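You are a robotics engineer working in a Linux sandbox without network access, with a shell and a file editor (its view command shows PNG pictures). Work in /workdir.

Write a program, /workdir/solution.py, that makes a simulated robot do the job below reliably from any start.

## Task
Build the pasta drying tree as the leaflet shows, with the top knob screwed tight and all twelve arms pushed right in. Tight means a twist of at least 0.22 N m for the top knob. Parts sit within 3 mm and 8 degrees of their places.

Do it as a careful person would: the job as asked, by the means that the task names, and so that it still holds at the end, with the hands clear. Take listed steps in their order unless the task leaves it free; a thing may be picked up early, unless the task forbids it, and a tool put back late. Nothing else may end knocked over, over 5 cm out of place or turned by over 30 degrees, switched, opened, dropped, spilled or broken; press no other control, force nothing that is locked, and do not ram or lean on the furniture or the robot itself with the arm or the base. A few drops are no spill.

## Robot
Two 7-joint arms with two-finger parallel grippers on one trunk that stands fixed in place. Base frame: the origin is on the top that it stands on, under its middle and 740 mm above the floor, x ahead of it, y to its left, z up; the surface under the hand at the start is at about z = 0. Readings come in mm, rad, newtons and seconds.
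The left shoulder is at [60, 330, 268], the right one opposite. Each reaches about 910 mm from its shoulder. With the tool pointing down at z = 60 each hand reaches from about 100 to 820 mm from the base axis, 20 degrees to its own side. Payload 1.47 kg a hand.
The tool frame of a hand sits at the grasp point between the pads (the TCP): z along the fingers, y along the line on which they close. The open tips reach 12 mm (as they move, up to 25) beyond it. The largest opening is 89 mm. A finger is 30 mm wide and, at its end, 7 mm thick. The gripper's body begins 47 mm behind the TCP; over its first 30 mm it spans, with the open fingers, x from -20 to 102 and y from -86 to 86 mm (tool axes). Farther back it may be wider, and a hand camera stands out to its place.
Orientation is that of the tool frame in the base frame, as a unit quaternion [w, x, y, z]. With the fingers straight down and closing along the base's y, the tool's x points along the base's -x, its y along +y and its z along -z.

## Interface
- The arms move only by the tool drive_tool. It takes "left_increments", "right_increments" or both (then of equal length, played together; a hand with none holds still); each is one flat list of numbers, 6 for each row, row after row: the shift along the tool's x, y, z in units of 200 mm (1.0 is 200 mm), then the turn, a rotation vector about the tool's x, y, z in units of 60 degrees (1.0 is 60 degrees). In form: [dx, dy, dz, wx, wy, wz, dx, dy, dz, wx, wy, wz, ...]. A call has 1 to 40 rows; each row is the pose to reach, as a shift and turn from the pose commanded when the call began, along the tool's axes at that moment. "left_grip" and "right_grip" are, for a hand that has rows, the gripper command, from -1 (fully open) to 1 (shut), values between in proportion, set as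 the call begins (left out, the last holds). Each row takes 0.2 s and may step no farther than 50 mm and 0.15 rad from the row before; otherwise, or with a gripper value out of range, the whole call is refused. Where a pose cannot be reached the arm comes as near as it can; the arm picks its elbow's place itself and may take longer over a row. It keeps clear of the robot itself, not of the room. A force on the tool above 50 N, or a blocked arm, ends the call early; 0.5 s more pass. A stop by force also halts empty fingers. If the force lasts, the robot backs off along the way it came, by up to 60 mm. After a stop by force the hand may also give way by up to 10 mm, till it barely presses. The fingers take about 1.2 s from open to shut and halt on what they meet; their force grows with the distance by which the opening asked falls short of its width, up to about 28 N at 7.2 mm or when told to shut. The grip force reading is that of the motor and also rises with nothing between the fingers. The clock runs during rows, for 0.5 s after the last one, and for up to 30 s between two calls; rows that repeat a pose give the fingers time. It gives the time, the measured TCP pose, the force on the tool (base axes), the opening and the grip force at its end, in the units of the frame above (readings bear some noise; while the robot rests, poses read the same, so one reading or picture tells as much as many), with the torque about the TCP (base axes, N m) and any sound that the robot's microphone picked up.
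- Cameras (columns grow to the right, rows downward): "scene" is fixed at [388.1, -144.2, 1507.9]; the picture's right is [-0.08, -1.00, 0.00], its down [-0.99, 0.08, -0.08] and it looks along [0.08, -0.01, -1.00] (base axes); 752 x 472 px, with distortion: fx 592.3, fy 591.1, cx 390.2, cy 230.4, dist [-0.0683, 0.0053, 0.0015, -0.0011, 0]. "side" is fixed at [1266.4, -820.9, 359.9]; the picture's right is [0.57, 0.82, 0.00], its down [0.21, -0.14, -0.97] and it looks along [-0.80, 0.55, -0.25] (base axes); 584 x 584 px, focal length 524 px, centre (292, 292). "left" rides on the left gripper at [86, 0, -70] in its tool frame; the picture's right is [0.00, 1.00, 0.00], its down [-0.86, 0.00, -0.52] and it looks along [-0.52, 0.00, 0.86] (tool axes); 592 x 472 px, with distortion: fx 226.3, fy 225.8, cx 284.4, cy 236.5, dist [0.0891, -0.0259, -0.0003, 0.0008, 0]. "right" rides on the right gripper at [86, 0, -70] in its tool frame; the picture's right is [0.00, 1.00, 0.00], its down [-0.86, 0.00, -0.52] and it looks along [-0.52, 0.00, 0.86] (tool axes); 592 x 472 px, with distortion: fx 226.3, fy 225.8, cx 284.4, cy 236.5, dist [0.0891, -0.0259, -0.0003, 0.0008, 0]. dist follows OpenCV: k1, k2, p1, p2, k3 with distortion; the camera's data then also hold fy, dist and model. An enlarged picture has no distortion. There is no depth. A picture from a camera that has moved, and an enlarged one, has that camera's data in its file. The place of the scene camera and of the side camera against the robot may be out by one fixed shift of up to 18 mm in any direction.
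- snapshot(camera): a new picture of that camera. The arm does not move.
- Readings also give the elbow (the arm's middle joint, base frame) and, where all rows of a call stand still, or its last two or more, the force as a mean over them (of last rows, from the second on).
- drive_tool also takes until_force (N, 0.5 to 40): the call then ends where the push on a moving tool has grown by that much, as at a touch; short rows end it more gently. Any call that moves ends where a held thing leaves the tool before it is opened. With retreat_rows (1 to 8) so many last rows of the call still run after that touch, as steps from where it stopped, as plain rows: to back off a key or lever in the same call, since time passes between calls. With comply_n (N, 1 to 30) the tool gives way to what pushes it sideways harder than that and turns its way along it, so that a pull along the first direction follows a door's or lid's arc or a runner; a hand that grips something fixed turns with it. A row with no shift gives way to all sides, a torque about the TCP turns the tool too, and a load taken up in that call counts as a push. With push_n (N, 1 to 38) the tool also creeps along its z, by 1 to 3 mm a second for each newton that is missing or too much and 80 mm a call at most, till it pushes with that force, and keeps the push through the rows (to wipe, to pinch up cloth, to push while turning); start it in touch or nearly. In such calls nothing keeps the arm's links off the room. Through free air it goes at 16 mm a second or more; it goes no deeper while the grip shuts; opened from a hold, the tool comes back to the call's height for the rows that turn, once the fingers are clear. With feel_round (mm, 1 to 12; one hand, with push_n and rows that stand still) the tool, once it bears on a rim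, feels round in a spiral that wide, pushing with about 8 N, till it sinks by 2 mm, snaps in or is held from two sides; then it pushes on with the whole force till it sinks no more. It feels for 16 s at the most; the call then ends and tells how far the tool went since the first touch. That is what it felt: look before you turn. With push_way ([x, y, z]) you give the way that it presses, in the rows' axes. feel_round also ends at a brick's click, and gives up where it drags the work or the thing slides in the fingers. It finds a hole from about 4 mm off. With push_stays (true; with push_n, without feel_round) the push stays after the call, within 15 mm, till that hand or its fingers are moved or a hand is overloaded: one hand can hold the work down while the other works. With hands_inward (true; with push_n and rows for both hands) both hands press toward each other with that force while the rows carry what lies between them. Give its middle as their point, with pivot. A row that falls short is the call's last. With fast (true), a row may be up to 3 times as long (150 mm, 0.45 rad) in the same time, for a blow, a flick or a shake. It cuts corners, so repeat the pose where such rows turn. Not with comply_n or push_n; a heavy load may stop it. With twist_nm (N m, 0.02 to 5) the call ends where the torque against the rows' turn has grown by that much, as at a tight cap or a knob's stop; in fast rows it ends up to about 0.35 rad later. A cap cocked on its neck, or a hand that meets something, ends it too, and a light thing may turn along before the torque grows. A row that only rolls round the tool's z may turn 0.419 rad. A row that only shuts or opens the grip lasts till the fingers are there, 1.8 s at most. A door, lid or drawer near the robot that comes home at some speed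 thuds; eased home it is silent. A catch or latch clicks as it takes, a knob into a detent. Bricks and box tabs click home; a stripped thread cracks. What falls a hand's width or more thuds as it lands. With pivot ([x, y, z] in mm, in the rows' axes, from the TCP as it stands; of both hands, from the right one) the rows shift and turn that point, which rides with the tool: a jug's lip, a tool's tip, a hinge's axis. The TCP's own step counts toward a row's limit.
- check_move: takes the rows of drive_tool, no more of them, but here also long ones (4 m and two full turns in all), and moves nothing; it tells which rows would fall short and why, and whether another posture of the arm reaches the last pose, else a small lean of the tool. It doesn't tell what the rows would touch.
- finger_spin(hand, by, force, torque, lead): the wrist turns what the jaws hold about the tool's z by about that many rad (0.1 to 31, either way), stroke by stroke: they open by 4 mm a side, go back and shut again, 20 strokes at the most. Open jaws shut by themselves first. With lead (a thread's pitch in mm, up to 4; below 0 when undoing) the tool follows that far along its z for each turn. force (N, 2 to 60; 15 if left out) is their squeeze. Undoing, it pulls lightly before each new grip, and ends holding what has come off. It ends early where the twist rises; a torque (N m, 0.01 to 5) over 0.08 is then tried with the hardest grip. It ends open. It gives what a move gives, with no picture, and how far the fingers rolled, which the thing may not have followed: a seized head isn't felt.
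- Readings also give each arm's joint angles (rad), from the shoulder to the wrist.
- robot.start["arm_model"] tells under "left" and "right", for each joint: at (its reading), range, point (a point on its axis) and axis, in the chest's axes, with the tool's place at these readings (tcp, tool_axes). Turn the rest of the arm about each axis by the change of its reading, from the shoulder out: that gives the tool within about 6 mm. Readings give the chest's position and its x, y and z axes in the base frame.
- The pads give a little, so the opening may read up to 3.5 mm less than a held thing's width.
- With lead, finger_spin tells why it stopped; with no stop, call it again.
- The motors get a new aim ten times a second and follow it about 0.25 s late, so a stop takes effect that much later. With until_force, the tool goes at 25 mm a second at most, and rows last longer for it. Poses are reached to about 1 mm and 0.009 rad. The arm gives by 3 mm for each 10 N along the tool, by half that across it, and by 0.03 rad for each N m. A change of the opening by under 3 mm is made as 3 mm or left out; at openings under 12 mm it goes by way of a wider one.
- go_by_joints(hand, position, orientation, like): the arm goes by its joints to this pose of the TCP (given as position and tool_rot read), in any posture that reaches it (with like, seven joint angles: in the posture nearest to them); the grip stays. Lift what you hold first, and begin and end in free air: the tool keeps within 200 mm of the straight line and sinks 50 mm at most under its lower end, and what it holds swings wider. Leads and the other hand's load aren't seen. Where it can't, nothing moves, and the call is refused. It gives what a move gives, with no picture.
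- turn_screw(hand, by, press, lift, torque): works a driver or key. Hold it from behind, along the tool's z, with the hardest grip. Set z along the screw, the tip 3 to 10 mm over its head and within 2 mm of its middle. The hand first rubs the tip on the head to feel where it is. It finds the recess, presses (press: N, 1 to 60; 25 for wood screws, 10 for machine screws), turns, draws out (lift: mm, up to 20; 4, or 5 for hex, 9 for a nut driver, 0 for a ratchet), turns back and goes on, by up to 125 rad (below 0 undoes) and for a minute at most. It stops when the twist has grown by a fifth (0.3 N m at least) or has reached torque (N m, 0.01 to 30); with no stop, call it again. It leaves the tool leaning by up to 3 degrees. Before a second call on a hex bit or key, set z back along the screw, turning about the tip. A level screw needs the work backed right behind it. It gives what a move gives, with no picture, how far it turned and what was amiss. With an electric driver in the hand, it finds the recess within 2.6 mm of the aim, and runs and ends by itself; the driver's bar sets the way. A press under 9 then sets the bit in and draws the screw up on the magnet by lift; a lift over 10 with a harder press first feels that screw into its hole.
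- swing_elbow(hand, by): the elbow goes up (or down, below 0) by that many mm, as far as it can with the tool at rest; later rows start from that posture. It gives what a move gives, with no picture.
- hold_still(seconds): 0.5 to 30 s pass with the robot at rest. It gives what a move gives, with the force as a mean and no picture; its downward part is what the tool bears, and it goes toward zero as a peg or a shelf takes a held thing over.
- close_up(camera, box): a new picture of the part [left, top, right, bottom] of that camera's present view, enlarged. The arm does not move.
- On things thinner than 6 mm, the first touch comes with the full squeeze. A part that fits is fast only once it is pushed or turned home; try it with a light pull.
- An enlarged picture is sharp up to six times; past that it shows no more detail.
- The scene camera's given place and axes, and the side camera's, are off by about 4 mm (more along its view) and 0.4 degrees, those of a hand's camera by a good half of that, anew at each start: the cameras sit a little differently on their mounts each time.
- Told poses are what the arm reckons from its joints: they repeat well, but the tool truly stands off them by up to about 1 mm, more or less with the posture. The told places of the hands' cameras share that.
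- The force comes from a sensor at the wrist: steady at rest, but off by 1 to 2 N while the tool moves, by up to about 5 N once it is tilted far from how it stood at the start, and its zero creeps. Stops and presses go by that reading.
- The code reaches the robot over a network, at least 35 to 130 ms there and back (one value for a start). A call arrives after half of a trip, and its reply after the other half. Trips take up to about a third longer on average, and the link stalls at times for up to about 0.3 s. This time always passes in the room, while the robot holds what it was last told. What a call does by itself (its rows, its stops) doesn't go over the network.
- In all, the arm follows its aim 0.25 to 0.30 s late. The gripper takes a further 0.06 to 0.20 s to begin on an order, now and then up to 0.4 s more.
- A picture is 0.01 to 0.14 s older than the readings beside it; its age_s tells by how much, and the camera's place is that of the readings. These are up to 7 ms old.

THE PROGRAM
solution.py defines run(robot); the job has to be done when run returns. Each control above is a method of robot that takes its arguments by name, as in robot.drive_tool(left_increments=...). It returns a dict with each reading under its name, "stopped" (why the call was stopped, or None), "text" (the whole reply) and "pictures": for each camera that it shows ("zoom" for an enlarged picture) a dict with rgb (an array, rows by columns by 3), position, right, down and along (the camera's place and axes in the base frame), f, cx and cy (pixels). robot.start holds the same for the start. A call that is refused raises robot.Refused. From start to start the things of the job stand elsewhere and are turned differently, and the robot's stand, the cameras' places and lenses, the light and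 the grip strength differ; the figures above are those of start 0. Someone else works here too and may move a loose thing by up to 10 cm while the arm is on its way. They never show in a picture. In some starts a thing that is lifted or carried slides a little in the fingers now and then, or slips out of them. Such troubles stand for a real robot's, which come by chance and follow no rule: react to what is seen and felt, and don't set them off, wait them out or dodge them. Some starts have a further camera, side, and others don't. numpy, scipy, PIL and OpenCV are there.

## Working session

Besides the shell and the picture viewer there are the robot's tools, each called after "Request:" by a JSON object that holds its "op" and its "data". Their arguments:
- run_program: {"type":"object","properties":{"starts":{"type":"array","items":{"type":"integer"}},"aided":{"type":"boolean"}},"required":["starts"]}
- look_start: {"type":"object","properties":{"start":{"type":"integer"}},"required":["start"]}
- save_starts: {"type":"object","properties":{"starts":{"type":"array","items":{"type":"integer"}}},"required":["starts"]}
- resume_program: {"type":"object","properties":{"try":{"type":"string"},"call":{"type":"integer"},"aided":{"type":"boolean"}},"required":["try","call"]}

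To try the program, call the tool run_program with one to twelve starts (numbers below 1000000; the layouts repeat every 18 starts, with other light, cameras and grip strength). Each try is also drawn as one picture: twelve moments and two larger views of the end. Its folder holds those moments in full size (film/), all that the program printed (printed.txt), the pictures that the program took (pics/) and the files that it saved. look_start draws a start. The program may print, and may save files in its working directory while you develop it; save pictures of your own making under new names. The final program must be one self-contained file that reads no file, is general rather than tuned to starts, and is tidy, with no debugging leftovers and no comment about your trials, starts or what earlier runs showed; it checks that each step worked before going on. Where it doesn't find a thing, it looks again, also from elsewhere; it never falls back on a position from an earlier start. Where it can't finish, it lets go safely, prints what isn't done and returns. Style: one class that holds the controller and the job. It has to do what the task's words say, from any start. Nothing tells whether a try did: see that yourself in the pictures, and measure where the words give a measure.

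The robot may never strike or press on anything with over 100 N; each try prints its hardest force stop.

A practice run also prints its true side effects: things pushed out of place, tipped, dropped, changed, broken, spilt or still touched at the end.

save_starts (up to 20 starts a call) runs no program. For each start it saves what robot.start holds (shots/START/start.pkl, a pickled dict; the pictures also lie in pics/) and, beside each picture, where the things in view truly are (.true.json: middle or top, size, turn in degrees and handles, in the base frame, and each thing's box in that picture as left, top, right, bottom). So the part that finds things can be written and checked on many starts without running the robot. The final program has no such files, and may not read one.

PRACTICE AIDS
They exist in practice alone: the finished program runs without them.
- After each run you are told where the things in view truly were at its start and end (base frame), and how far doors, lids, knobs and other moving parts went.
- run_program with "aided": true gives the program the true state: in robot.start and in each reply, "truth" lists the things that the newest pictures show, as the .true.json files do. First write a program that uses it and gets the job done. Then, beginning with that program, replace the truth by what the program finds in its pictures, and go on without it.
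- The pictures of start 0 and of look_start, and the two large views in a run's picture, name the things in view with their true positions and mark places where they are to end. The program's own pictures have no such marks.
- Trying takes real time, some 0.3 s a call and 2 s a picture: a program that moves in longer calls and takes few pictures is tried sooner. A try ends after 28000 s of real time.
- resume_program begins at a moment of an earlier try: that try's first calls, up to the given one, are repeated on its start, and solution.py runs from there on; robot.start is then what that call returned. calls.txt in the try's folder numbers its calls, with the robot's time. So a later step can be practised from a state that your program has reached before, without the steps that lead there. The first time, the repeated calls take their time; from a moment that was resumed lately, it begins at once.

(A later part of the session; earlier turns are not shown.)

```bash
cd /workdir && cat src/d_robot.py src/e_see.py
```

```text
class TreeBuilder:
    """Drives the robot and builds the tree. A step that fails raises RuntimeError and can be tried again."""

    def __init__(self, robot):
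        self.robot = robot
        self.now = robot.start
        self.random = np.random.default_rng(0)
        self.lens, self.mount = {}, {}  # for each hand: a whole picture of its camera, and that camera's place
        self.held = dict.fromkeys(HANDS)  # name and pose in the tool frame
        self.cloud = np.zeros((0, 3))  # points of the room
        self.known = np.zeros(MAP_SHAPE[:2], bool)  # cells that the robot has been over
        self.room = None  # the distance to the nearest furniture, for each cell and height
        self.table = np.zeros(MAP_SHAPE[:2], bool)
        self.bare = np.zeros(MAP_SHAPE[:2], bool)
        self.unseen = np.ones(MAP_SHAPE[:2])
        self.loose = []  # name, pose and certainty of the parts on the table
        self.slots = []  # empty places in the racks
        self.tree = None  # the foot's frame, once it stands where the tree is built
        self.fitted, self.tight = [], False
        self.arms = {}  # for each filled hole: is its arm right in

    # ----- readings and plain moves

    def call(self, name, **arguments):
        reply = getattr(self.robot, name)(**arguments)
        if 'left_position' in reply:
            self.now = reply
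        return reply

    def tool(self, hand):
        w, x, y, z = self.now[hand + '_tool_rot']
        return pose(self.now[hand + '_position'], Rotation.from_quat([x, y, z, w]).as_matrix())

    def joints(self, hand):
        return np.array(self.now[hand + '_joint angles'])

    def force(self, hand):
        return np.array(self.now[hand + '_force'])

    def opening(self, hand):
        return self.now[hand + '_opening']

    def drive(self, rows, width=None, **options):
        """Plays equally long lists of tool poses, one for each hand given; tells whether they ran to their end."""
        for first in range(0, len(next(iter(rows.values()))), 40):
            arguments = dict(options)
            for hand, poses in rows.items():
                steps = [offset(inv(self.tool(hand)) @ T) / np.repeat([200, 60 * DEG], 3) for T in poses[first:first + 40]]
                arguments[hand + '_increments'] = np.ravel(steps).tolist()
                if width is not None:
                    arguments[hand + '_grip'] = float(np.clip(1 - width / 44.6, -1, 1))
            reply = self.call('drive_tool', **arguments)
            if reply['stopped'] or 'out of reach' in reply['text']:
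                return False
        return True

    def move(self, goals, step=25., rest=1, **options):
        """Moves the tools straight to their goals, then rests for some rows."""
        ways = {hand: offset(inv(self.tool(hand)) @ T) for hand, T in goals.items()}
        n = 1 + int(max(max(np.linalg.norm(v[:3]) / step, np.linalg.norm(v[3:]) / .1) for v in ways.values()))
        return self.drive({hand: [self.tool(hand) @ nudge(v * min(i / n, 1)) for i in range(1, n + 1 + rest)]
                           for hand, v in ways.items()}, **options)

    def rise(self, hands, height, step=25., **options):
        return self.move({hand: shift(z=height) @ self.tool(hand) for hand in hands}, step, 0, **options)

    def grip(self, hands, width, rest=0):
        self.drive({hand: [self.tool(hand)] * (1 + rest) for hand in hands}, width)

    def lower(self, hand, goal, force, careful=(0, 12)):
        """Goes to goal till the tool meets something, slowest within the given distances from it; tells if it got there."""
        start, rows = self.tool(hand), []
        way = offset(inv(goal) @ start)
        whole = left = np.linalg.norm(way[:3])
        while left > 0:
            left = max(0, left - (2 if careful[0] <= left - 2 <= careful[1] else 5))
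            rows.append(goal @ nudge(way * left / whole))
        return self.drive({hand: rows + [goal]}, until_force=force)

    # ----- keeping clear

    def balls(self, hand, Q, width=None, load=None):
        """Centres and radii of balls that cover the arm, its fingers and what they carry."""
        half = (self.opening(hand) if width is None else width) / 2
        fingers = [(7, 0, side * y, z, r) for side in (1, -1)
                   for y, z, r in ((half + 3, 6, 16), (half + 16, -22, 20), (half / 2 + 36, -48, 20))]
        table = np.vstack([ARM_BALLS * [1, 1, MIRROR[hand][0], 1, 1], fingers])
        load = load or self.held[hand]
        if load:
            name, hold = load
            shell = cover(name)
            table = np.vstack([table, np.c_[np.full(len(shell), 7), put(hold, shell[:, :3]), shell[:, 3]]])
        P, R = link_frames(hand, Q)
        link = table[:, 0].astype(int)
        return P[:, link] + np.einsum('nkij,kj->nki', R[:, link], table[:, 1:4]), table[:, 4]

    def as_capsules(self, hand, q, **hand_state):
        centres, radii = self.balls(hand, q, **hand_state)
        return np.c_[centres[0], centres[0], radii]

    def clearance(self, hand, Q, things, other, floor=45., working=False, **hand_state):
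        """The least gap of each posture to the room, the things, the other arm and the arm's own root.

        At work the fingers and their load may come close to the table and the things."""
        centres, radii = self.balls(hand, Q, **hand_state)
        body = len(ARM_BALLS)
        near = slice(4, body if working else None)
        gaps = [capsule_gaps(centres[:, 4:], np.vstack([MAST, other])) - radii[4:] - 15,
                capsule_gaps(centres[:, near], things) - radii[near] if len(things) else np.full((len(centres), 1), 999.),
                centres[:, near, 2][:, 5:] - radii[near][5:] - floor,
                (np.linalg.norm(centres[:, 17:, None] - centres[:, None, :9], axis=3) - radii[17:, None]
                 - radii[:9]).min(2) - 10]
        if self.room is not None:
            cells = ((centres[:, 5:] - MAP_CORNER) / MAP_CELL).reshape(-1, 3).T
            gaps.append(ndimage.map_coordinates(self.room, cells, order=1, mode='nearest').reshape(len(centres), -1)
                        - radii[5:])
        return np.min([gap.min(1) for gap in gaps], 0)

    def postures(self, hand, poses, things=None, other=None, floors=None, samples=90, **hand_state):
        """Rates the ways to pass through some tool poses: the first in free air, the others at work.

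        Returns the costs and, for each way, its posture at every pose; the cheapest way comes first."""
        things = self.standing() if things is None else things
        other = self.as_capsules(OTHER[hand], self.joints(OTHER[hand]))[:4] if other is None else other
        Q = solve_joints(hand, poses[0], samples)
        Q = Q[(link_frames(hand, Q)[0][:, 3, 2] > 300) & (joint_room(Q).min(1) > .12)]
        ways, cost = Q[:, None], np.zeros(len(Q))
        for i, T in enumerate(poses):
            if not len(ways):
                break
            Q, there = follow(hand, ways[:, -1], T)
            gap = self.clearance(hand, Q, things, other, floors[i] if floors else 30 * (i == 0), i > 0, **hand_state)
            elbow = link_frames(hand, Q)[0][:, 3, 2]
            strain = (25 * (np.maximum(0, .55 - joint_room(Q)) ** 2).sum(1) + 12 * np.maximum(0, 1.1 - Q[:, 3]) ** 2
                      + (np.maximum(0, 40 - gap) / 18) ** 2 + (560 - elbow) / 90 + np.abs(Q - ways[:, -1]).max(1) ** 2)
            ok = there & (gap > 6) & (joint_room(Q).min(1) > .12) & (Q[:, 3] > .65)
            ways, cost = np.concatenate([ways, Q[:, None]], 1)[ok], np.maximum(cost, strain)[ok]
        order = np.argsort(cost)
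        return cost[order], ways[order, 1:]

    def route(self, hand, goal, floor):
        """A list of postures from the present one to goal, with straight free legs between them, or None."""
        start, things = self.joints(hand), self.standing()
        other = self.as_capsules(OTHER[hand], self.joints(OTHER[hand]))
        ends = self.clearance(hand, [start, goal], things, other, floor)

        def free(a, b):
            Q = np.linspace(a, b, int(np.abs(b - a).max() / .025) + 2)
            # The margin shrinks toward the two ends, down to what they have themselves.
            margin = np.minimum(ends[0] - 1 + 60 * np.abs(Q - start).max(1), ends[1] - 1 + 60 * np.abs(Q - goal).max(1))
            return (self.clearance(hand, Q, things, other, floor) > np.minimum(margin, 28)).all()

        def escapes(q):
            T = tool_pose(hand, q)
            for back, rise in ((0, 130), (70, 0), (60, 100), (140, 40), (0, 260)):
                Q, there = follow(hand, q[None], shift(z=rise) @ T @ shift(z=-back))
                if there[0] and joint_room(Q).min() > .05 and free(q, Q[0]):
                    yield Q[0], 0

        if free(start, goal):
            return [start, goal]
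        trees = [[(start, None), *escapes(start)], [(goal, None), *escapes(goal)]]
        links = [(i, j) for i in range(len(trees[0])) for j in range(len(trees[1]))]
        link = next((pair for pair in links if free(trees[0][pair[0]][0], trees[1][pair[1]][0])), None)
        for attempt in range(1500):
            if link:
                break
            side = attempt % 2
            spread = .5 + min(attempt / 200, 1.5)
            target = np.clip(start + (goal - start) * self.random.random() + self.random.normal(0, spread, 7),
                             LOWEST + .1, HIGHEST - .1)
            i = int(np.argmin([np.linalg.norm(q - target) for q, _ in trees[side]]))
            q = trees[side][i][0]
            new = q + (target - q) * min(1, .7 / np.linalg.norm(target - q))
            if link_frames(hand, new)[0][0, 3, 2] < 300 or not free(q, new):
                continue
            trees[side].append((new, i))
            j = int(np.argmin([np.linalg.norm(q - new) for q, _ in trees[1 - side]]))
            if free(new, trees[1 - side][j][0]):
                link = (j, len(trees[1]) - 1) if side else (len(trees[0]) - 1, j)
        if not link:
            return None
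        halves = []
        for tree, i in zip(trees, link):
            halves.append([])
            while i is not None:
                q, i = tree[i]
                halves[-1].append(q)
        path, short = halves[0][::-1] + halves[1], [start]
        while len(path) > 1:
            path = path[next(i for i in range(len(path) - 1, 0, -1) if i == 1 or free(path[0], path[i])):]
            short.append(path[0])
        return short

    def swing(self, hand, q):
        """Takes the arm by its joints to a posture close by; tells whether it got there."""
        T, came = tool_pose(hand, q), self.joints(hand)
        x, y, z, w = Rotation.from_matrix(T[:3, :3]).as_quat().tolist()
        try:
            reply = self.call('go_by_joints', hand=hand, position=T[:3, 3].tolist(), orientation=[w, x, y, z], like=q.tolist())
        except self.robot.Refused:
            return False
        if reply['stopped']:
            self.move({hand: tool_pose(hand, .3 * came + .7 * self.joints(hand))})
            raise RuntimeError(f'the {hand} arm met something')
        return np.abs(self.joints(hand) - q).max() < .35

    def travel(self, hand, goal, floor=45.):
        """Takes the arm to the posture goal through free air; tells whether it got there."""
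        for stride in (1., .5, .25):
            path = self.route(hand, goal, floor)
            if path is None:
                return False
            if all(self.swing(hand, q) for a, b in zip(path, path[1:])
                   for q in np.linspace(a, b, int(np.abs(b - a).max() / stride) + 2)[1:]):
                return True
        return False

    def distinct(self, hand, cost, ways, most):
        """Some clearly different ways that are cheap and near to the arm's posture, with their costs."""
        cost, chosen = cost + .12 * ((ways[:, 0] - self.joints(hand)) ** 2).sum(1), []
        for i in np.argsort(cost):
            if len(chosen) < most and all(np.abs(ways[i, 0] - ways[j, 0]).max() > .2 + 1.5 / most for j in chosen):
                chosen.append(i)
        return cost[chosen], ways[chosen]

    def make_way(self, hand, zone, margin=45):
        """Takes an arm out of a zone of capsules, unless it is clear of it."""
        def gaps(Q):
            centres, radii = self.balls(hand, Q)
            return (capsule_gaps(centres[:, 7:], zone) - radii[7:]).min(1)

        if gaps(self.joints(hand))[0] > margin:
            return
        other = self.as_capsules(OTHER[hand], self.joints(OTHER[hand]))
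        outward = np.sign(SHOULDER[hand][1])
        options = [self.postures(hand, [downward(SHOULDER[hand] + radius * heading(outward * way * DEG) + rise * UP, side * DEG)],
                                 other=other, samples=30)
                   for radius, rise in ((260, 260), (400, 220)) for way in (-10, 20, 50, 80) for side in (0, 120, 240)]
        cost, ways = (np.concatenate(part) for part in zip(*options))
        if len(cost):
            cost = cost + (np.maximum(0, margin + 80 - gaps(ways[:, 0])) / 40) ** 2
            any(self.travel(hand, way[0]) for way in self.distinct(hand, cost, ways, 3)[1])

    def enter(self, hand, way, view=()):
        """Takes the arm to the first posture of a way, with the other arm clear of that way and of a view."""
        zone = np.vstack([self.as_capsules(hand, q) for q in way] + list(view))
        self.make_way(OTHER[hand], zone, 30)
        if self.travel(hand, way[0]):
            return True
        passage = [self.as_capsules(hand, q) for q in np.linspace(self.joints(hand), way[0], 6)]
        self.make_way(OTHER[hand], np.vstack([zone] + passage), 120)
        return self.travel(hand, way[0])

    def reach(self, hand, poses, view=(), **options):
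        """Takes the tool to the first of the poses, in a posture from which it can pass through the others."""
        if not any(self.enter(hand, way, view) for way in self.distinct(hand, *self.postures(hand, poses, **options), 3)[1]):
            raise RuntimeError(f'the {hand} hand found no way')

    def effort(self, hand, poses, **options):
        """The cost of the best way through some poses, from where the arm is."""
        return min(self.distinct(hand, *self.postures(hand, poses, samples=45, **options), 1)[0], default=np.inf)

    def standing(self):
        """Capsules for as much of the tree as is built."""
        if self.tree is None:
            return np.zeros((0, 7))
        return np.array([capsule(name, self.tree @ SEATS[name]) for name in self.fitted]
                        + [capsule('arm', self.tree @ hole_frame(hole) @ shift(z=HOME + 3)) for hole in self.arms]
                        ).reshape(-1, 7)

    # ----- seeing

    def picture(self, hand, points=None):
        """A picture by a hand's camera: a whole one, or one enlarged around some points."""
        if points is None:
            picture = self.lens[hand] = self.call('snapshot', camera=hand)['pictures'][hand]
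        else:
            at = pixels(dict(self.lens[hand], eye=self.tool(hand) @ self.mount[hand]), points)
            size = np.array(self.lens[hand]['rgb'].shape[1::-1])
            half = np.clip(np.ptp(at, axis=0) / 2 + 14, 42, size / 2)
            centre = np.clip((at.max(0) + at.min(0)) / 2, half, size - half)
            box = np.rint(np.r_[centre - half, centre + half]).tolist()
            picture = self.call('close_up', camera=hand, box=box)['pictures']['zoom']
        half, tip = self.opening(hand) / 2, fingertip(self.opening(hand))
        fingers = np.array([(x, side * y, z, r) for side in (1, -1) for x, y, z, r in
                            [(x, half + 7, tip - back, 8.5) for x in (-7, 7) for back in range(4, 46, 6)]
                            + [(0, half + 18, tip - 52, 20), (0, half / 2 + 46, -48, 22)]])
        fingers[:, :3] = put(self.tool(hand), fingers[:, :3])
        arms = [self.as_capsules(h, self.joints(h))[:21 if h == hand else None, 3:] for h in HANDS]
        return dict(picture, eye=self.tool(hand) @ self.mount.get(hand, CAMERA), blockers=np.vstack([fingers, beads(MAST), *arms]),
                    log=np.log(cv2.GaussianBlur(np.float32(picture['rgb']), (0, 0), .7) + 25))

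    def calibrate(self, hand):
        """Finds the camera's place on the hand from where it shows the open fingers."""
        pictures = [dict(self.picture(hand), eye=CAMERA, blockers=np.zeros((0, 4)))]
        x, share = fit(lambda x: [(FINGERS, shift(*x), picture) for picture in pictures], [2.5] * 3)
        self.log('calibrate', hand, x, share)  #D
        self.mount[hand] = shift(*-x) @ CAMERA
        if share.mean() < .7:
            self.rise([hand], 40)
            raise RuntimeError(f'the {hand} camera does not show the fingers clearly')

    def chart(self, hand, end):
        """Takes two pictures, here and at the pose end, and adds what they show to the map of the room."""
        first = self.picture(hand)
        self.move({hand: end})
        if np.linalg.norm(self.tool(hand)[:3, 3] - end[:3, 3]) < 30:
            points = stereo(first, self.picture(hand))[::2]
            if self.tree is not None:
                points = points[np.linalg.norm((points - self.tree[:3, 3])[:, :2], axis=1) > 210]
            self.cloud = np.vstack([self.cloud, points])
        for h in HANDS:
            for x, y, _, radius in np.vstack([self.as_capsules(h, self.joints(h))[:, 3:], np.r_[SHOULDER[h], 130]]):
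                self.known |= np.hypot(MAP[..., 0] - x, MAP[..., 1] - y) < radius + 30
        heights = height_map(self.cloud, self.known)
        self.room = MAP_CELL * ndimage.distance_transform_edt(heights[..., None] <= np.arange(MAP_SHAPE[2]) * MAP_CELL)
        self.table = hull(level_cells(self.cloud, 0, 12, 1)) & (heights == 0)

    def glance(self, target):
        """Looks down on a place from high up, and notes the parts and the bare table there."""
        options = []
        for hand in (hand for hand in HANDS if not self.held[hand]):
            inward = unit((SHOULDER[hand] + (350, 0, 0) - target) * (1, 1, 0))
            for aside, height in ((0, 600), (130, 560), (260, 520)):
                eye = target + aside * inward + height * UP
                for side in self.random.random() + np.arange(8) * 45 * DEG:
                    T = turn(*np.cross(-UP, unit(target - eye))) @ downward((0, 0, 0), side, 13 * DEG)
                    T = shift(*(eye - put(T, CAMERA[:3, 3]))) @ T
                    poses = [T @ shift(y=-90), T]
                    options.append((self.effort(hand, poses, floors=[330] * 2) + aside / 110, hand, poses))
        self.unseen[np.linalg.norm(MAP - target, axis=2) < 130] *= .4
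        cost, hand, poses = min(options, key=lambda option: option[0], default=(np.inf, None, None))
        self.log('glance', target, hand, cost)  #D
        if cost == np.inf:
            return
        eye = put(poses[1], CAMERA[:3, 3])
        cone = [np.r_[target, target + (eye - target) * part, radius] for part, radius in ((.3, 200), (.9, 60))]
        self.reach(hand, poses, cone, floors=[330] * 2)
        if self.opening(hand) < 85:
            self.grip([hand], 90)
        self.chart(hand, poses[1])
        corners = [(x, y, 100) for x in (-72, 72) for y in (-95, 8)]
        picture = self.picture(hand, put(self.tool(hand) @ self.mount[hand], corners))
        picture['blockers'] = np.vstack([picture['blockers'], beads(self.standing())])
        names = [name for name in LOOKS if name not in self.fitted and (name != 'foot' or self.tree is None)]
        found = find_parts(picture, names, target, 420)
        self.log('  found', [(name, round(share, 2)) for name, _, share in found])  #D
        for name, T, share in found:
            self.note(name, T, share - .5 * (1 - unit(picture['eye'][:3, 3] - middle(name, T))[2]))
        seen = in_sight(picture, MAP) & (unit(MAP - picture['eye'][:3, 3])[..., 2] < -.75)
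        self.unseen *= 1 - .9 * ndimage.uniform_filter(np.float32(ndimage.binary_erosion(seen, iterations=4)), 9)
        if (seen & self.table).sum() > 100:
            tints = tint(picture, MAP)
            self.bare |= seen & (np.abs(tints - np.median(tints[seen & self.table], 0)) < (.4, .15, .15)).all(2)

    def note(self, name, T, certainty):
        """Keeps a part in mind, unless a surer sighting contradicts it."""
        def clashes(other, S, _):
            if other == name != 'arm':
                return True
            core = np.linspace(*put(T, np.outer([.25, .75], UP) * length(name)), 9)
            return np.median(capsule_gaps(core * (1, 1, 0), capsule(other, S)[None] * (1, 1, 0, 1, 1, 0, 1))) < 9

        rivals = [part for part in self.loose if clashes(*part)]
        if all(part[2] <= certainty for part in rivals):
            self.forget(*rivals)
            self.loose.append((name, T, certainty))

    def forget(self, *parts):
        self.loose = [part for part in self.loose if not any(part is gone for gone in parts)]

    def suspect(self, place, radius):
        """Makes the next search begin around a place."""
        self.unseen = np.maximum(self.unseen, .2 + 6 * (np.linalg.norm((MAP - place)[..., :2], axis=2) < radius))

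    def search(self, wanted, looks, sure=0.):
        """Looks over the table till as many of each part are known as wanted; tells whether they are."""
        within = np.min([np.linalg.norm((MAP - SHOULDER[hand])[..., :2], axis=2) for hand in HANDS], 0)
        for look in range(looks + 1):
            if all(sum(part[0] == name and part[2] > sure for part in self.loose) >= n for name, n in wanted.items()):
                return True
            if look < looks:
                need = ndimage.gaussian_filter(self.unseen * self.table * (within < 800) * (within > 80), 11)
                self.glance(MAP[np.unravel_index(np.argmax(need), need.shape)])
        return False

    def find(self, name):
        if not self.search({name: 1}, 9):
            raise RuntimeError(f'the {name} is nowhere to be seen')
        return next(part for part in self.loose if part[0] == name)

    def measure(self, hand, part):
        """Looks closely at a loose part under the hand and returns what is now known of it."""
        name, T, _ = part
        picture = self.picture(hand, put(T, np.vstack([rim(bulk(name)[2] + 8, False, 8)[0] + z * UP for z in (-8, length(name) + 8)])))
        guesses = [shift(z=height - middle(name, T)[2]) @ T for height in LOOKS[name][2]] if name in RODS else []
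        fits = []
        for guess in [T] + [guess for guess in guesses if abs(guess[2, 3] - T[2, 3]) > 3]:
            sigma = [6, 6, .04, 5, .04] if name in RODS else [6, 6, .06 if name == 'foot' else .3]
            x, share = fit(lambda x: [(SHAPES[name], lying(name, guess, x), picture)], sigma)
            fits.append((share[0], lying(name, guess, x)))
        share, T = max(fits, key=lambda f: f[0])
        self.log('measure', name, middle(name, T), np.degrees([bearing(T[:3, 2 * (name in RODS)]), T[2, 2] * (name in RODS)]), [round(f[0], 2) for f in fits], looks_like(picture, name, T, name in RODS))  #D
        self.draw(picture, [(SHAPES[name], T)])  #D
        self.forget(part)
        if share < .6 or not looks_like(picture, name, T, name in RODS):
            self.suspect(middle(name, part[1]), 130)
            raise RuntimeError(f'the {name} is not where it was')
        self.note(name, T, 2.)
        return self.loose[-1]

    def still_holds(self, hand):
        """Makes sure that the fingers still hold their part."""
        name = self.held[hand][0]
        if abs(self.opening(hand) - GRIPS[name][0]) > 4:
            self.held[hand] = None
            self.suspect(self.tool(hand)[:3, 3], 200)
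            raise RuntimeError(f'the {name} is not in the {hand} hand as it should be')

    def check_hold(self, hand, also=np.zeros((0, 3))):
        """Measures how the part sits in the fingers, from a picture that also shows some points. Returns the picture."""
        self.still_holds(hand)
        name, hold = self.held[hand]
        near = np.vstack([rim(bulk(name)[2] + 3, False, 8)[0] + z * UP for z in (-3, min(length(name), 90))])
        picture, tool = self.picture(hand, np.vstack([put(self.tool(hand) @ hold, near), also])), self.tool(hand)

        def scene(x):
            return [(SHAPES[name], tool @ nudge(x) @ hold, picture)]

        twist = .005 if name in RODS else .04
        x, share = fit(scene, [3, .4, 3, .005, .06, twist])
        self.log('  hold', hand, name, x[:3], np.degrees(x[3:]), share)  #D
        if np.linalg.norm(x[:3]) < 2 and abs(x[4]) < 2 * DEG:
            x, share = fit(scene, [.3, .3, .3, .004, .003, twist], False)
            self.log('      ', x[:3], np.degrees(x[3:]), share)  #D
        self.draw(picture, [scene(x)[0][:2]])  #D
        self.held[hand] = name, nudge(x) @ hold
        return picture

    def locate(self, hand, picture, shapes, frame, sigma):
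        """Corrects a frame by a picture of the shapes that stand in it; sigma is for its shift and its turn."""
        load = [(SHAPES[self.held[hand][0]], self.tool(hand) @ self.held[hand][1], picture)] if self.held[hand] else []

        def scene(x):
            return [(shape, frame @ nudge(x) @ T, picture) for shape, T in shapes] + load

        x, share = fit(scene, sigma)
        self.log('  locate', hand, x[:3], np.degrees(x[3:]), share)  #D
        self.draw(picture, [entry[:2] for entry in scene(x)])  #D
        if share[0] < .45:
            raise RuntimeError('the tree does not look as it should')
        return frame @ shift(*x[:3]) @ turn(z=x[5])

    def stack(self, above, holes=()):
        """The shape of the trunk as far as it is built, from some height up."""
        solids = [(max(low + SEATS[name][2, 3], above), high + SEATS[name][2, 3], *rest) for name in self.fitted if name != 'wand'
                  for low, high, *rest in SHAPES[name]['solids'] if high + SEATS[name][2, 3] > above]
        return dict(solids=solids, holes=[ARM_HOLES[hole] for hole in holes])
```

```bash
cd /workdir && cat src/f_job.py src/g_arms.py tmp/pairs.py dev/dv.py
```

```text
    # ----- taking and putting down

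    def grips(self, name, T, awkward=False):
        """Poses of the tool in a loose part's frame; awkward ones serve only to bring the part to a better place."""
        if name not in RODS:
            return [downward(UP * GRIPS[name][2], side * 30 * DEG, lean * DEG)
                    for lean in ((0, -25, 25, -45) if awkward else (0,)) for side in range(12)]
        if name == 'arm':
            grip = rod_grip(75, 24.5 - min(middle(name, T)[2] + 1, 9), 0) if awkward else ARM_GRIP
            return [grip, shift(z=150) @ turn(y=np.pi) @ grip]
        along, above = (120, 8) if name == 'post' else (95, 16)
        return [rod_grip(along, max(above, 27 - middle(name, T)[2]), lean * DEG) for lean in (30, 20, 40)]

    def rate_grips(self, hand, part, grips):
        """Lists cost and grip for the ways in which a hand can take a part, best first."""
        name, T, _ = part
        width, rated = GRIPS[name][1], []
        others = np.array([capsule(*other[:2]) for other in self.loose if other is not part] + [np.r_[[-1e4] * 6, 0]])
        tips = [(x, side * (width / 2 + 5), fingertip(width) - 5) for x in (-9, 0, 9) for side in (1, -1)]
        for i, grip in enumerate(grips):
            at = put(T @ grip, tips)
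            cost = (max(0, 13 - capsule_gaps(at, others).min()) / 3) ** 2 + 3 * (i > 0) * (name in ('post', 'wand'))
            if name not in RODS:
                cost += 4 * (1 + (T @ grip)[2, 2]) + 2 * (1 - self.bare[cell(at)].mean())
            cost += self.effort(hand, [shift(z=70) @ T @ grip, T @ grip], width=width)
            rated += [(cost, grip)] * int(cost < np.inf)
        return sorted(rated, key=lambda option: option[0])

    def hover(self, hand, part, grip):
        """Brings the open hand over a part and measures that part."""
        name, T, _ = part
        above = shift(z=70) @ T @ grip
        view = [np.r_[middle(name, T), put(above, CAMERA[:3, 3]), 70]]
        if self.opening(hand) > GRIPS[name][1] + 20:
            self.grip([hand], GRIPS[name][1])
        self.reach(hand, [above, T @ grip], view, width=GRIPS[name][1])
        self.move({hand: above}, width=GRIPS[name][1], rest=2)
        return self.measure(hand, part)

    def take(self, hand, part, grips):
        """Takes the part under the hand, with the one of the grips that is nearest to the hand's pose."""
        name, T, _ = part
        goal = min((T @ grip for grip in grips), key=lambda G: np.linalg.norm(offset(inv(self.tool(hand)) @ G)[3:]))
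        if name not in RODS:
            goal = pose(goal[:3, 3], self.tool(hand)[:3, :3])
        self.move({hand: shift(z=42) @ goal})
        if not self.lower(hand, goal, 5):
            self.rise([hand], 1.5)
        short = self.tool(hand)[2, 3] - goal[2, 3]
        if short < 6:
            self.grip([hand], 0, 2)
        self.log('take', hand, name, offset(inv(goal) @ self.tool(hand))[:3], self.opening(hand))  #D
        self.forget(part)
        if short >= 6 or abs(self.opening(hand) - GRIPS[name][0]) > 3.5:
            self.grip([hand], GRIPS[name][1])
            self.rise([hand], 80)
            self.suspect(middle(name, T), 130)
            raise RuntimeError(f'the {hand} hand did not get hold of the {name}')
        hold = inv(self.tool(hand)) @ T
        centre = (0, 0, np.clip((inv(T) @ goal)[2, 3], 0, length(name)))
        self.held[hand] = name, shift(y=-put(hold, centre)[1]) @ hold
        if name not in RODS:
            self.bare[np.linalg.norm(MAP - T[:3, 3], axis=2) < bulk(name)[2] + 20] = True
        if name != 'foot':
            self.rise([hand], 12, 6)
            self.rise([hand], 70)
            self.still_holds(hand)

    def let_go(self, hand, back=0., up=75.):
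        """Opens the fingers and takes them clear: back along themselves, then up."""
        self.grip([hand], GRIPS[self.held[hand][0]][1], 1)
        self.held[hand] = None
        if back:
            self.move({hand: self.tool(hand) @ shift(z=-back)}, 15, 0)
        self.rise([hand], up, 15)

    def set_down(self, hand, places):
        """Puts the held part at the handiest of some places, and returns that place."""
        name, hold = self.held[hand]
        place = min(places, key=lambda T: self.effort(hand, [shift(z=80) @ T @ inv(hold), T @ inv(hold)]))
        self.reach(hand, [shift(z=80) @ place @ inv(hold), place @ inv(hold)])
        self.check_hold(hand)
        goal = place @ inv(self.held[hand][1])
        self.move({hand: shift(z=30) @ goal})
        self.lower(hand, shift(z=-1.5) @ goal, 3)
        self.let_go(hand)
        self.note(name, place, 2.)
        return place

    def free_places(self, radius, ignore=()):
        """The places where a disc could stand on the bare table, if some parts were gone."""
        bare = self.bare.copy()
        for part in self.loose:
            gaps = capsule_gaps(MAP, capsule(*part[:2])[None] * (1, 1, 0, 1, 1, 0, 1))
            if any(part is gone for gone in ignore):
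                bare |= gaps < 20
        for part in self.loose:
            if not any(part is gone for gone in ignore):
                bare &= capsule_gaps(MAP, capsule(*part[:2])[None] * (1, 1, 0, 1, 1, 0, 1)) > 4
        bare = ndimage.median_filter(bare, 3) & ndimage.binary_erosion(self.table, iterations=2)
        if self.tree is not None:
            bare &= np.linalg.norm(MAP - self.tree[:3, 3] * (1, 1, 0), axis=2) > 110
        return ndimage.distance_transform_edt(bare) * MAP_CELL > radius

    def handy_places(self, hand, name, avoid=None):
        """Some poses on the bare table for a part, well within a hand's reach."""
        places = MAP[self.free_places(length(name) / 2 + 15 if name in RODS else 52)]
        if avoid is not None:
            places = places[np.linalg.norm(places - avoid, axis=1) > 140]
        if not len(places):
            raise RuntimeError(f'there is no room to put the {name} down')
        cost = np.abs(np.linalg.norm((places - SHOULDER[hand])[:, :2], axis=1) - 420) + np.maximum(0, 250 - places[:, 0])
        spots = places[np.argsort(cost + 80 * self.random.random(len(cost)))[:3]]
        if name in RODS:
            return [level(at + bulk(name)[2] * UP, heading(k * 60 * DEG)) @ shift(z=-length(name) / 2) for at in spots for k in range(6)]
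        return [shift(*at) @ turn(z=k * 60 * DEG) for at in spots for k in range(6)]

    def holder(self, name):
        return next((hand for hand in HANDS if self.held[hand] and self.held[hand][0] == name), None)

    def fetch(self, name, awkward=False, then=lambda hand: 0):
        """Takes a part with the hand that suits it and what follows; returns that hand, or None if neither can."""
        if self.holder(name):
            return self.holder(name)
        part = self.find(name)
        options = [(cost + then(hand), hand, grip) for hand in HANDS if not self.held[hand]
                   for cost, grip in self.rate_grips(hand, part, self.grips(*part[:2], awkward))[:1]]
        cost, hand, grip = min(options, key=lambda option: option[0], default=(np.inf, None, None))
        self.log('fetch', name, [(h, round(c, 1)) for c, h, _ in options])  #D
        if cost == np.inf:
            return None
        part = self.hover(hand, part, grip)
        self.take(hand, part, self.grips(*part[:2], awkward))
        return hand

    def move_aside(self, name, avoid=None):
        hand = self.fetch(name, True)
        if not hand:
            raise RuntimeError(f'the {name} is out of reach')
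        self.set_down(hand, self.handy_places(hand, name, avoid))

    # ----- the foot and the trunk

    def choose_site(self, foot):
        """A place for the tree at which the hands can face each other over a wide enough angle."""
        here = foot[1][:3, 3] * (1, 1, 0)
        movable = [part for part in self.loose if part[0] not in RODS]
        places = np.vstack([here, MAP[::2, ::2][self.free_places(98, movable)[::2, ::2]]])
        reach = np.array([np.linalg.norm((places - SHOULDER[hand])[:, :2], axis=1) for hand in HANDS])
        toil = np.linalg.norm(places - here, axis=1) / 400 + 2.5 * (places != here).any(1) + sum(
            np.linalg.norm(places - T[:3, 3], axis=1) < 105 + bulk(name)[2] for name, T, _ in movable if name != 'foot') * (places != here).any(1)
        guess = toil + (np.maximum(0, 330 - reach.min(0)) + np.maximum(0, reach.max(0) - 720) + np.maximum(0, 280 - places[:, 0])) / 40
        rated = []
        for i in np.argsort(guess):
            if len(rated) < 8 and all(np.linalg.norm(places[i] - place) > 35 for _, place in rated):
                ease = np.array([self.pair_effort(shift(*places[i]) @ turn(z=angle), 0) for angle in FACINGS])
                rated.append((ndimage.maximum_filter1d(ease, 6, mode='constant', cval=np.inf).min() + toil[i], places[i]))
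                self.log('site', places[i], rated[-1][0], toil[i], ease.round(1))  #D
                if rated[0][0] < 4:
                    break
        return min(rated, key=lambda option: option[0])[1]

    def place_foot(self):
        if not self.holder('foot'):
            foot = self.find('foot')
            self.site = self.choose_site(foot)
            if np.linalg.norm(self.site[:2] - foot[1][:2, 3]) < 5:
                self.forget(foot)
                self.tree = foot[1]
                return
            for name, T, _ in self.loose:
                if name not in RODS + ('foot',) and np.linalg.norm(self.site - T[:3, 3]) < 105 + bulk(name)[2]:
                    self.move_aside(name, self.site)
        hand = self.fetch('foot', True)
        if not hand:
            raise RuntimeError('the foot is out of reach')
        start = self.tool(hand) @ self.held[hand][1]
        here = start[:3, 3] * (1, 1, 0)
        posts = np.array([(0, 0, 0, 0, 0, 0, 55)] + [np.r_[np.tile(SHOULDER[h] * (1, 1, 0), 2), 64] for h in HANDS])
        ways = [np.vstack([np.linspace(here, via, 12), np.linspace(via, self.site, 12)])
                for via in [(here + self.site) / 2] + [here + 150 * heading(k * 15 * DEG) for k in range(24)]]
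        way = max(ways, key=lambda way: min(capsule_gaps(way[3:], posts).min(), 110) - np.linalg.norm(way[12] - self.site) / 100)
        height = 8 if self.free_places(80)[cell(way)].all() else 40
        self.make_way(OTHER[hand], np.array([np.r_[place, place + 400 * UP, 130] for place in way[::4]]))
        self.rise([hand], height, 5)
        for place in (way[12], self.site):
            self.still_holds(hand)
            self.move({hand: shift(*(place - (self.tool(hand) @ self.held[hand][1])[:3, 3]) * (1, 1, 0)) @ self.tool(hand)}, 15)
        self.still_holds(hand)
        self.lower(hand, shift(z=-height - 3) @ self.tool(hand), 14)
        T = self.tool(hand) @ self.held[hand][1]
        self.let_go(hand)
        self.tree = self.measure(hand, ('foot', shift(*T[:2, 3]) @ turn(z=bearing(T[:3, 0])), 1))[1]
        self.forget(self.loose[-1])

    def seatings(self, name, hold):
        """For each turn in which a part fits: that turn, and the tool's poses on the way there."""
        entry = 44 if name in RODS else 294
        heights = np.array([entry + (60 if name in RODS else 65), entry + 30, SEATS[name][2, 3] + 6 * (name == 'cherry')])
        count = 6 if name in ('post', 'cherry', 'walnut') else 12
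        for spin in np.arange(count) * 2 * np.pi / count:
            poses = [self.tree @ shift(SEATS[name][0, 3], 0, z) @ turn(z=spin) @ inv(hold) for z in heights]
            yield spin, poses + [poses[-1] @ shift(z=-55)] * (name in RODS)

    def seating_effort(self, hand, name, hold, poses):
        """The cost of fitting a part by some poses; the wand's fingers have to pass the post."""
        cost = self.effort(hand, poses, load=(name, hold))
        if name == 'wand':
            cost += 6 * max(0, .3 + poses[-1][:3, 2] @ self.tree[:3, 0])
        return cost

    def mount_part(self, name):
        """Puts one of the trunk's parts in its place. The knob stays in the fingers."""
        def then(hand):
            hold = inv(self.grips(name, shift(z=22))[0])
            return min(self.seating_effort(hand, name, hold, poses) for _, poses in self.seatings(name, hold))

        hand = self.fetch(name, then=then)
        if not hand:
            self.move_aside(name)
            hand = self.fetch(name, then=then)
        if not hand:
            raise RuntimeError(f'the {name} is out of reach')
        hold = self.held[hand][1]
        spin, poses = min(self.seatings(name, hold), key=lambda option: self.seating_effort(hand, name, hold, option[1]))
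        entry = shift(SEATS[name][0, 3], 0, 44 if name in RODS else 294)
        self.reach(hand, poses, [np.r_[put(self.tree @ entry, (0, 0, 0)), put(poses[0], CAMERA[:3, 3]), 50]])
        for twist in np.array([0, 0, 7, -7, 18, -18]) * DEG:
            depth = self.slide_in(hand, name, entry, spin + twist)
            self.log('seat', name, depth, self.force(hand))  #D
            if depth < 3:
                break
        else:
            self.rise([hand], 60)
            raise RuntimeError(f'the {name} does not go in')
        if name != 'knob':
            self.let_go(hand, *((55, 40) if name in RODS else (0, 365 - self.tool(hand)[2, 3])))
        self.fitted.append(name)

    def slide_in(self, hand, name, entry, spin):
        """Aims the held part at its place and lowers it; tells how far short of its place it stopped."""
        def tool_at(frame, height):
            return frame @ shift(z=height) @ turn(z=spin) @ inv(self.held[hand][1])

        frame = self.tree @ entry
        self.move({hand: tool_at(frame, 30 if name in RODS else 65)}, 15)
        if name == 'post':
            shapes, shown, sigma = [(SHAPES['foot'], inv(entry))], (26, -26, 4), [6, 6, .5, 1e-4, 1e-4, .08]
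        elif name == 'wand':
            shapes, shown, sigma = [(CUP, shift(z=-26))], (20, -26, 4), [4, 4, .5, 1e-4, 1e-4, 1e-4]
        else:
            shapes, shown, sigma = [(self.stack(185), inv(entry))], (30, -75, 4), [4, 4, .5, .01, .01, .05]
        points = put(frame, np.vstack([rim(shown[0], False, 8)[0] + z * UP for z in shown[1:]]))
        frame = self.locate(hand, self.check_hold(hand, points), shapes, frame, sigma)
        if name != 'wand':
            self.tree = frame @ inv(entry)
            self.tree[2, 3] = 0
        self.move({hand: tool_at(frame, 12)}, 15)
        self.move({hand: tool_at(frame, 4)}, 4)
        seat = SEATS[name][2, 3] - entry[2, 3] + {'cherry': 6, 'knob': 7.5}.get(name, 0)
        self.lower(hand, tool_at(frame, seat - 3 * (name != 'cherry')), 5, (0, 100) if name in RODS + ('knob',) else (-seat - 16, 100))
        return (inv(frame) @ self.tool(hand) @ self.held[hand][1])[2, 3] - seat

    def twist(self, hand):
        """The torque that holds the tool back from turning clockwise."""
        return -np.array(self.now[hand + '_torque']) @ self.tool(hand)[:3, 2]

    def screw_knob(self):
        """Turns the knob down in strokes till it is tight."""
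        hand = self.holder('knob')

        def roll(angle, step, lead=0., rest=0, **options):
            start, n = self.tool(hand), int(abs(angle) / step) + 1
            rows = [start @ shift(z=lead * angle * i / n / (2 * np.pi)) @ turn(z=angle * i / n) for i in range(1, n + 1)]
            return self.drive({hand: rows + rows[-1:] * rest}, **options)

        for stroke in range(24):
            if stroke:
                self.grip([hand], 48)
                roll(-2.2 - self.joints(hand)[6], .4)
                self.grip([hand], 0, 1)
            zero = self.twist(hand)
            free = roll(max(2.2 - self.joints(hand)[6], .5), .25, 1.25, twist_nm=.12)
            self.log('stroke', stroke, self.tool(hand)[:3, 3], self.joints(hand), self.force(hand), round(self.twist(hand) - zero, 3), self.opening(hand), self.now['stopped'])  #D
            if not free:
                for _ in range(12):
                    roll(.02, .03, rest=2)
                    self.log('   ', round(self.twist(hand) - zero, 3), self.joints(hand)[6], self.tool(hand)[2, 3])  #D
                    if self.twist(hand) - zero > .32:
                        self.tight = True
                        self.let_go(hand, up=60)
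                        return
        self.let_go(hand, up=60)
        raise RuntimeError('the knob does not get tight')

    # ----- the arms

    def pair_poses(self, tree, hole, turns=()):
        """For each hand, the tool's poses at two opposite holes; the right hand has the hole named."""
        frames = {hand: hole_frame(hole + 6 * (hand == 'left')) for hand in HANDS}
        if len(turns):
            return {hand: [shift(z=70 * (i == 0)) @ tree @ turn(z=angle) @ frame @ shift(z=HOME) @ ARM_GRIP
                           for i, angle in enumerate([0, 0, *turns])] for hand, frame in frames.items()}
        return {hand: [shift(z=z) @ tree @ frame @ shift(z=out) @ ARM_GRIP for z, out in ((70, 45), (0, HOME), (0, 90))]
                for hand, frame in frames.items()}

    def plan_pair(self, tree, hole, turns=(), samples=90):
        """The cost of the best postures for both hands at a pair of holes, and those postures."""
        rims = [put(tree, rim(158, False, 12)[0] + z * UP) for z in (223, 271)[:2 - hole % 2]]
        things = np.vstack([capsule(name, tree @ SEATS[name]) for name in SEATS]
                           + [np.c_[ring, np.roll(ring, 1, 0), np.full(12, 8)] for ring in rims])
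        found = {}
        for hand, poses in self.pair_poses(tree, hole, turns).items():
            cost, ways = self.postures(hand, poses, things, samples=samples, width=24)
            if not len(cost):
                return np.inf, None
            ways = self.distinct(hand, cost, ways, 12)[1][:, :, :]
            found[hand] = ways
        return self.best_pair(found, things)
import sys; sys.path.insert(0,'dev')
from dv import *
g=load('a_head.py','b_geom.py','b_parts.py','c_vision.py','c_find.py','c_room.py','d_robot.py'); globals().update(g)
class R: start=pickle.load(open('shots/0/start.pkl','rb'))
b=TreeBuilder(R)
def setroom(s):
    P=np.load(f'tmp/pts{s}.npy'); known=np.min([np.linalg.norm((MAP-SHOULDER[h])[...,:2],axis=2) for h in HANDS],0)<175
    H=height_map(P,known); b.room=ndimage.distance_transform_edt(H[...,None]<=np.arange(MAP_SHAPE[2])*MAP_CELL)*MAP_CELL; return H
def pair(site,angles,z):
    things=np.array([[*site,20,*site,300,14],[*site,223,*site,290,30]],float); res={}
    for h in HANDS:
        F=[shift(*site)@level(UP*z,heading(a+np.pi*(h=='left'))) for a in angles]
        poses=[shift(z=70)@F[0]@shift(z=45)@ARM_GRIP,F[0]@shift(z=45)@ARM_GRIP]+[f@shift(z=HOME)@ARM_GRIP for f in F]
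        c,w=b.postures(h,poses,things,width=12,load=('arm',inv(ARM_GRIP)))
        if not len(c): return 99,None
        k=np.unique(np.round(w[:,0]/.25),axis=0,return_index=True)[1]; k=np.sort(k)[:14]; res[h]=c[k],w[k]
    B={h:b.balls(h,res[h][1].reshape(-1,7),12) for h in HANDS}; n=len(poses)
    L,Rr=(B[h][0].reshape(-1,n,len(B[h][1]),3) for h in HANDS)
    gap=(np.linalg.norm(L[:,None,:,:,None]-Rr[None,:,:,None],axis=-1)-B['left'][1][:,None]-B['right'][1]).min((2,3,4))
    cost=np.maximum(res['left'][0][:,None],res['right'][0])+(np.maximum(0,60-gap)/18)**2+99*(gap<25)
    i,j=np.unravel_index(np.argmin(cost),cost.shape); return min(cost[i,j],99),(res['left'][1][i],res['right'][1][j],gap[i,j])
if __name__=='__main__':
  H=setroom(int(sys.argv[1])); A=np.arange(-180,1,15); print('site      ',A)
  for x in (230,300,370,440):
    for y in (0,-100,-200,-280,-350):
        t=time.time(); c=[max(pair((x,y),[a*DEG],z)[0] for z in (223,)) for a in A]; print(x,y,' '.join(f'{v:4.1f}' if v<50 else '   .' for v in c),round(time.time()-t,1))
"""offline helpers"""
import sys,pickle,glob,json,time
import numpy as np, cv2
np.set_printoptions(precision=2,suppress=True,linewidth=220)
def load(*files):
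    g={}
    for f in files: exec(compile(open('/workdir/src/'+f).read(),f,'exec'),g)
    return g
def truth(s):
    T={}
    for f in glob.glob(f'/workdir/shots/{s%18}/pics/*.true.json'):
        for t in json.load(open(f))['things']: T[(t['name'],tuple(t['centre']))]=t
    return list(T.values())
def pictures(g,s,kind=None):
    """survey pictures of run 013 with calibrated mounts"""
    from types import SimpleNamespace as NS
    G=NS(**g); D=pickle.load(open(f'/workdir/runs/013_start{s}/survey.pkl','rb')); out=[]; M={}
    fb=np.array([(x,sd*51,z,9) for x in(-6,6) for sd in(1,-1) for z in range(-22,14,6)]+[(0,sd*y,z,r) for sd in(1,-1) for y,z,r in((58,-32,20),(70,-48,22))],float)
    for d in D:
        p=d['p']; p['log']=np.log(cv2.GaussianBlur(p['rgb'].astype(np.float32),(0,0),.7)+25); h=d['h']
        if h not in M:
            q=dict(p,eye=G.CAMERA,blockers=np.zeros((0,4))); x,_=G.fit(lambda x:[(G.FINGERS,G.shift(*x),q)],[2,2,2]); M[h]=G.shift(*-x)@G.CAMERA
        u,_,v=np.linalg.svd(np.c_[p['right'],p['down'],p['along']]); p['told']=G.pose(p['position'],u@v)
        p['eye']=d['T']@M[h]; B=[np.c_[G.put(d['T'],fb[:,:3]),fb[:,3]]]
        for k in G.HANDS:
            t=G.ARM_BALLS*[1,1,G.MIRROR[k][0],1,1]
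            t=t[t[:,0]<7] if k==h else np.vstack([t,[(7,0,50,-15,30),(7,0,-50,-15,30)]])
            P,R=G.link_frames(k,d['q'][k]); l=t[:,0].astype(int); B.append(np.c_[P[0,l]+np.einsum('kij,kj->ki',R[0,l],t[:,1:4]),t[:,4]])
        B+=[np.linspace(m[[0,1,2,6]],m[3:],n) for m,n in zip(G.MAST,(2,4,14,5))]
        p['blockers']=np.vstack(B); p['kind']=d['kind']; p['h']=h
        if kind in(None,d['kind']): out.append(p)
    return out
def true_parts(g,s):
    from types import SimpleNamespace as NS
    G=NS(**g); out=[]
    for t in truth(s):
        n=t['name']; c=np.array(t['centre']); a=t['yaw']*G.DEG
        if 'arm' in n: u=G.heading(a); out.append(('arm',G.level(c-75*u,u)))
        elif 'post' in n or 'wand' in n: u=G.heading(a+np.pi/2); out.append((n.split()[1],G.level(c-t['size'][2]/2*u,u)))
        else: out.append(('foot' if 'foot' in n else 'spacer' if 'spacer' in n else n.split()[0],G.shift(c[0],c[1],0)@G.turn(z=a-(30*G.DEG if 'foot' in n else 0))))
    return out
STARTS=[18,19,20,21,22,23,24,25,26,27,28,35]
```

```bash
cd /workdir && cat runs/012_start12/solution.py | tail -n 150; cat src/t_survey.py; cat tmp/p.sh; ls runs/013_start18 runs/013_start18/pics | head -50
```

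```text
import sys; sys.path.insert(0,'/workdir/dev')
from lib import *
def run(robot):
    b=Bot(robot); F=flat([352.7,-302.5],-96); G=rodgrip(105,12,30); H={}
    b.go('right',[560,-400,350],down(-45))
    for k in range(3):
        for h,Tp in (('right',lying([682+25.5*k,-448+25*k,22],134,150)),('left',lying([259-26*k,68-25.3*k,22],135,150))):
            b.gt(h,pose([0,0,300])@Tp@G); b.grip(h,24);b.mv(h,pose([0,0,30])@Tp@G)
            Tp,_=b.see(h,ARM,Tp,[2,.01,2,.001,.02,.001],[0,0,40],55)
            b.mv(h,Tp@G,step=10); b.grip(h,0,3); H[h]=inv(b.T(h))@Tp; b.shift(h,[0,0,300])
            Tp,_=b.see(h,ARM,b.T(h)@H[h],[1,.01,2,.005,.01,.001],[0,0,30],55); H[h]=inv(b.T(h))@Tp
        A={'right':np.radians(30),'left':np.radians(210)}; FF={}
        for h in A:
            a=A[h]; b.gt(h,F@side(a,300,100)@inv(H[h])); b.mv(h,F@side(a,223,45)@inv(H[h]))
            Tp,p=b.see(h,ARM,b.T(h)@H[h],[1,.01,1,.005,.01,.001],[0,0,-10],55); H[h]=inv(b.T(h))@Tp
            FF[h],_=b.see(h,TREE,F,[3,3,.01,1e-5,1e-5,.03],p=p)
            b.mv(h,FF[h]@side(a,223,33)@inv(H[h]),step=10)
        E={h:np.eye(4) for h in A}; O={h:np.zeros(3) for h in A}; Z={h:np.zeros(3) for h in A}; rr=33
        for i in range(45):
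            r=both(b,{h:FF[h]@side(A[h],223,rr)@pose(O[h])@E[h]@inv(H[h]) for h in A}); out=''; big=0; bad=0
            for h in A:
                S=FF[h]@side(A[h],223,0); D=inv(S)@b.T(h)@H[h]; e=log(D); f=S[:3,:3].T@r[h+'_force']
                if i<2: Z[h]+=f/2; f=0*f
                else: f=f-Z[h]
                out+=f' | {h[0]} {e.round(1)} F {f.round(1)} O {O[h][:2].round(1)}'; big=max(big,f[2])
                if f[2]<6: O[h][:2]+=.25*np.sign(f[:2])*np.maximum(np.abs(f[:2])-.6,0)
                e[:3]-=O[h]; e[2]=0; e[3:]=np.radians(e[3:]); E[h]=nudge(-.8*e)@E[h]; bad=max(bad,np.abs(e[:2]).max()/1.0,np.abs(f[:2]).max()/2.5)
            print(b.n,rr,out)
            if big>26: break
            rr-=1.5 if bad<1 else .3
        tr(b,'arm','post','foot','hub')
        for h in A: b.zoom(h,put(F,[0,0,230]),60)
        r=both(b,{h:b.T(h) for h in A})
        if k<2:
            T0={h:b.T(h) for h in A}
            r=both(b,{h:[F@turn([0,0,t])@inv(F)@T0[h] for t in np.radians(np.arange(1,21)*3)] for h in A})
            for h in A: b.show(h,r)
        both(b,{h:b.T(h) for h in A},grip=30,hold=3)
        for h in A: b.mv(h,b.T(h)@pose([0,0,-60])); b.shift(h,[0,0,70])
        b.zoom('side',put(F,[0,0,170]),190)
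        tr(b,'arm','post','foot','hub')

    def standing(self):
        return np.zeros((0, 7))

COVERS={}
import pickle, time
def run(robot):
    b=TreeBuilder(robot); out=[]
    CAM=pose((86,0,-70))
    def shoot(h,zoom):
        p=b.call('snapshot',camera=h)['pictures'][h]; out.append(dict(h=h,kind='wide',p=p,T=b.tool(h),q={k:b.joints(k) for k in HANDS},w=b.opening(h)))
        if zoom:
            for box in ([0,0,316,252],[276,0,592,252],[0,200,316,452],[276,200,592,452]):
                p=b.call('close_up',camera=h,box=box)['pictures']['zoom']; out.append(dict(h=h,kind='zoom',p=p,T=b.tool(h),q={k:b.joints(k) for k in HANDS},w=b.opening(h)))
    for h in HANDS:
        T=b.tool(h); d=T[:3,3]-SHOULDER[h]; d[2]=0
        b.move(h,shift(z=420-T[2,3])@pose(-unit(d)*max(0,np.linalg.norm(d)-560))@T)
    def station(h,p,look,lean,zoom):
        T=downward(p,look*DEG,lean*DEG); t=time.time()
        ok=b.reach(h,[T@shift(y=-45),T@shift(y=45)],floor=330,floors=[330,330]); print(h,p,ok,b.joints(h),round(time.time()-t,1),b.now['t'])
        if not ok: return
        shoot(h,zoom); b.move(h,T@shift(y=45)); shoot(h,False)
    print(b.reach('left',[downward((250,500,450),np.pi)],floor=330,floors=[330]))
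    station('right',(540,-400,450),-10,30,True)
    station('right',(480,-330,420),50,0,False)
    station('right',(220,-60,450),75,30,True)
    print(b.reach('right',[downward((400,-480,420),np.pi)],floor=330,floors=[330]))
    station('left',(360,40,450),-45,30,True)
    station('left',(400,80,420),40,0,False)
    for o in out: o['p']=dict(o['p'])
    pickle.dump(out,open('survey.pkl','wb'))
#!/bin/bash
# p.sh run from to : compact print
d=$(ls -d /workdir/runs/* | tail -1); [ -n "$1" ] && d=$(ls -d /workdir/runs/$1*)
grep -v -e ' zoom ' -e '^   want' $d/printed.txt | sed -e 's/ q \[[^]]*\]//' -e 's/ None \[\]//' -e 's/^\([0-9]*\) [0-9.]*s /\1 /' | cut -c1-${W:-330} | sed -n "${2:-1},${3:-500}p"
runs/013_start18:
calls.txt
film
film.png
pics
printed.txt
solution.py
survey.pkl

runs/013_start18/pics:
000_left.json
000_left.png
000_right.json
000_right.png
000_scene.json
000_scene.png
000_side.json
000_side.png
014_right.json
014_right.png
015_zoom.json
015_zoom.png
016_zoom.json
016_zoom.png
017_zoom.json
017_zoom.png
018_zoom.json
018_zoom.png
020_right.json
020_right.png
022_right.json
022_right.png
024_right.json
024_right.png
044_left.json
044_left.png
045_zoom.json
045_zoom.png
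046_zoom.json
046_zoom.png
047_zoom.json
047_zoom.png
048_zoom.json
048_zoom.png
050_left.json
050_left.png
054_left.json
054_left.png
056_left.json
056_left.png
```

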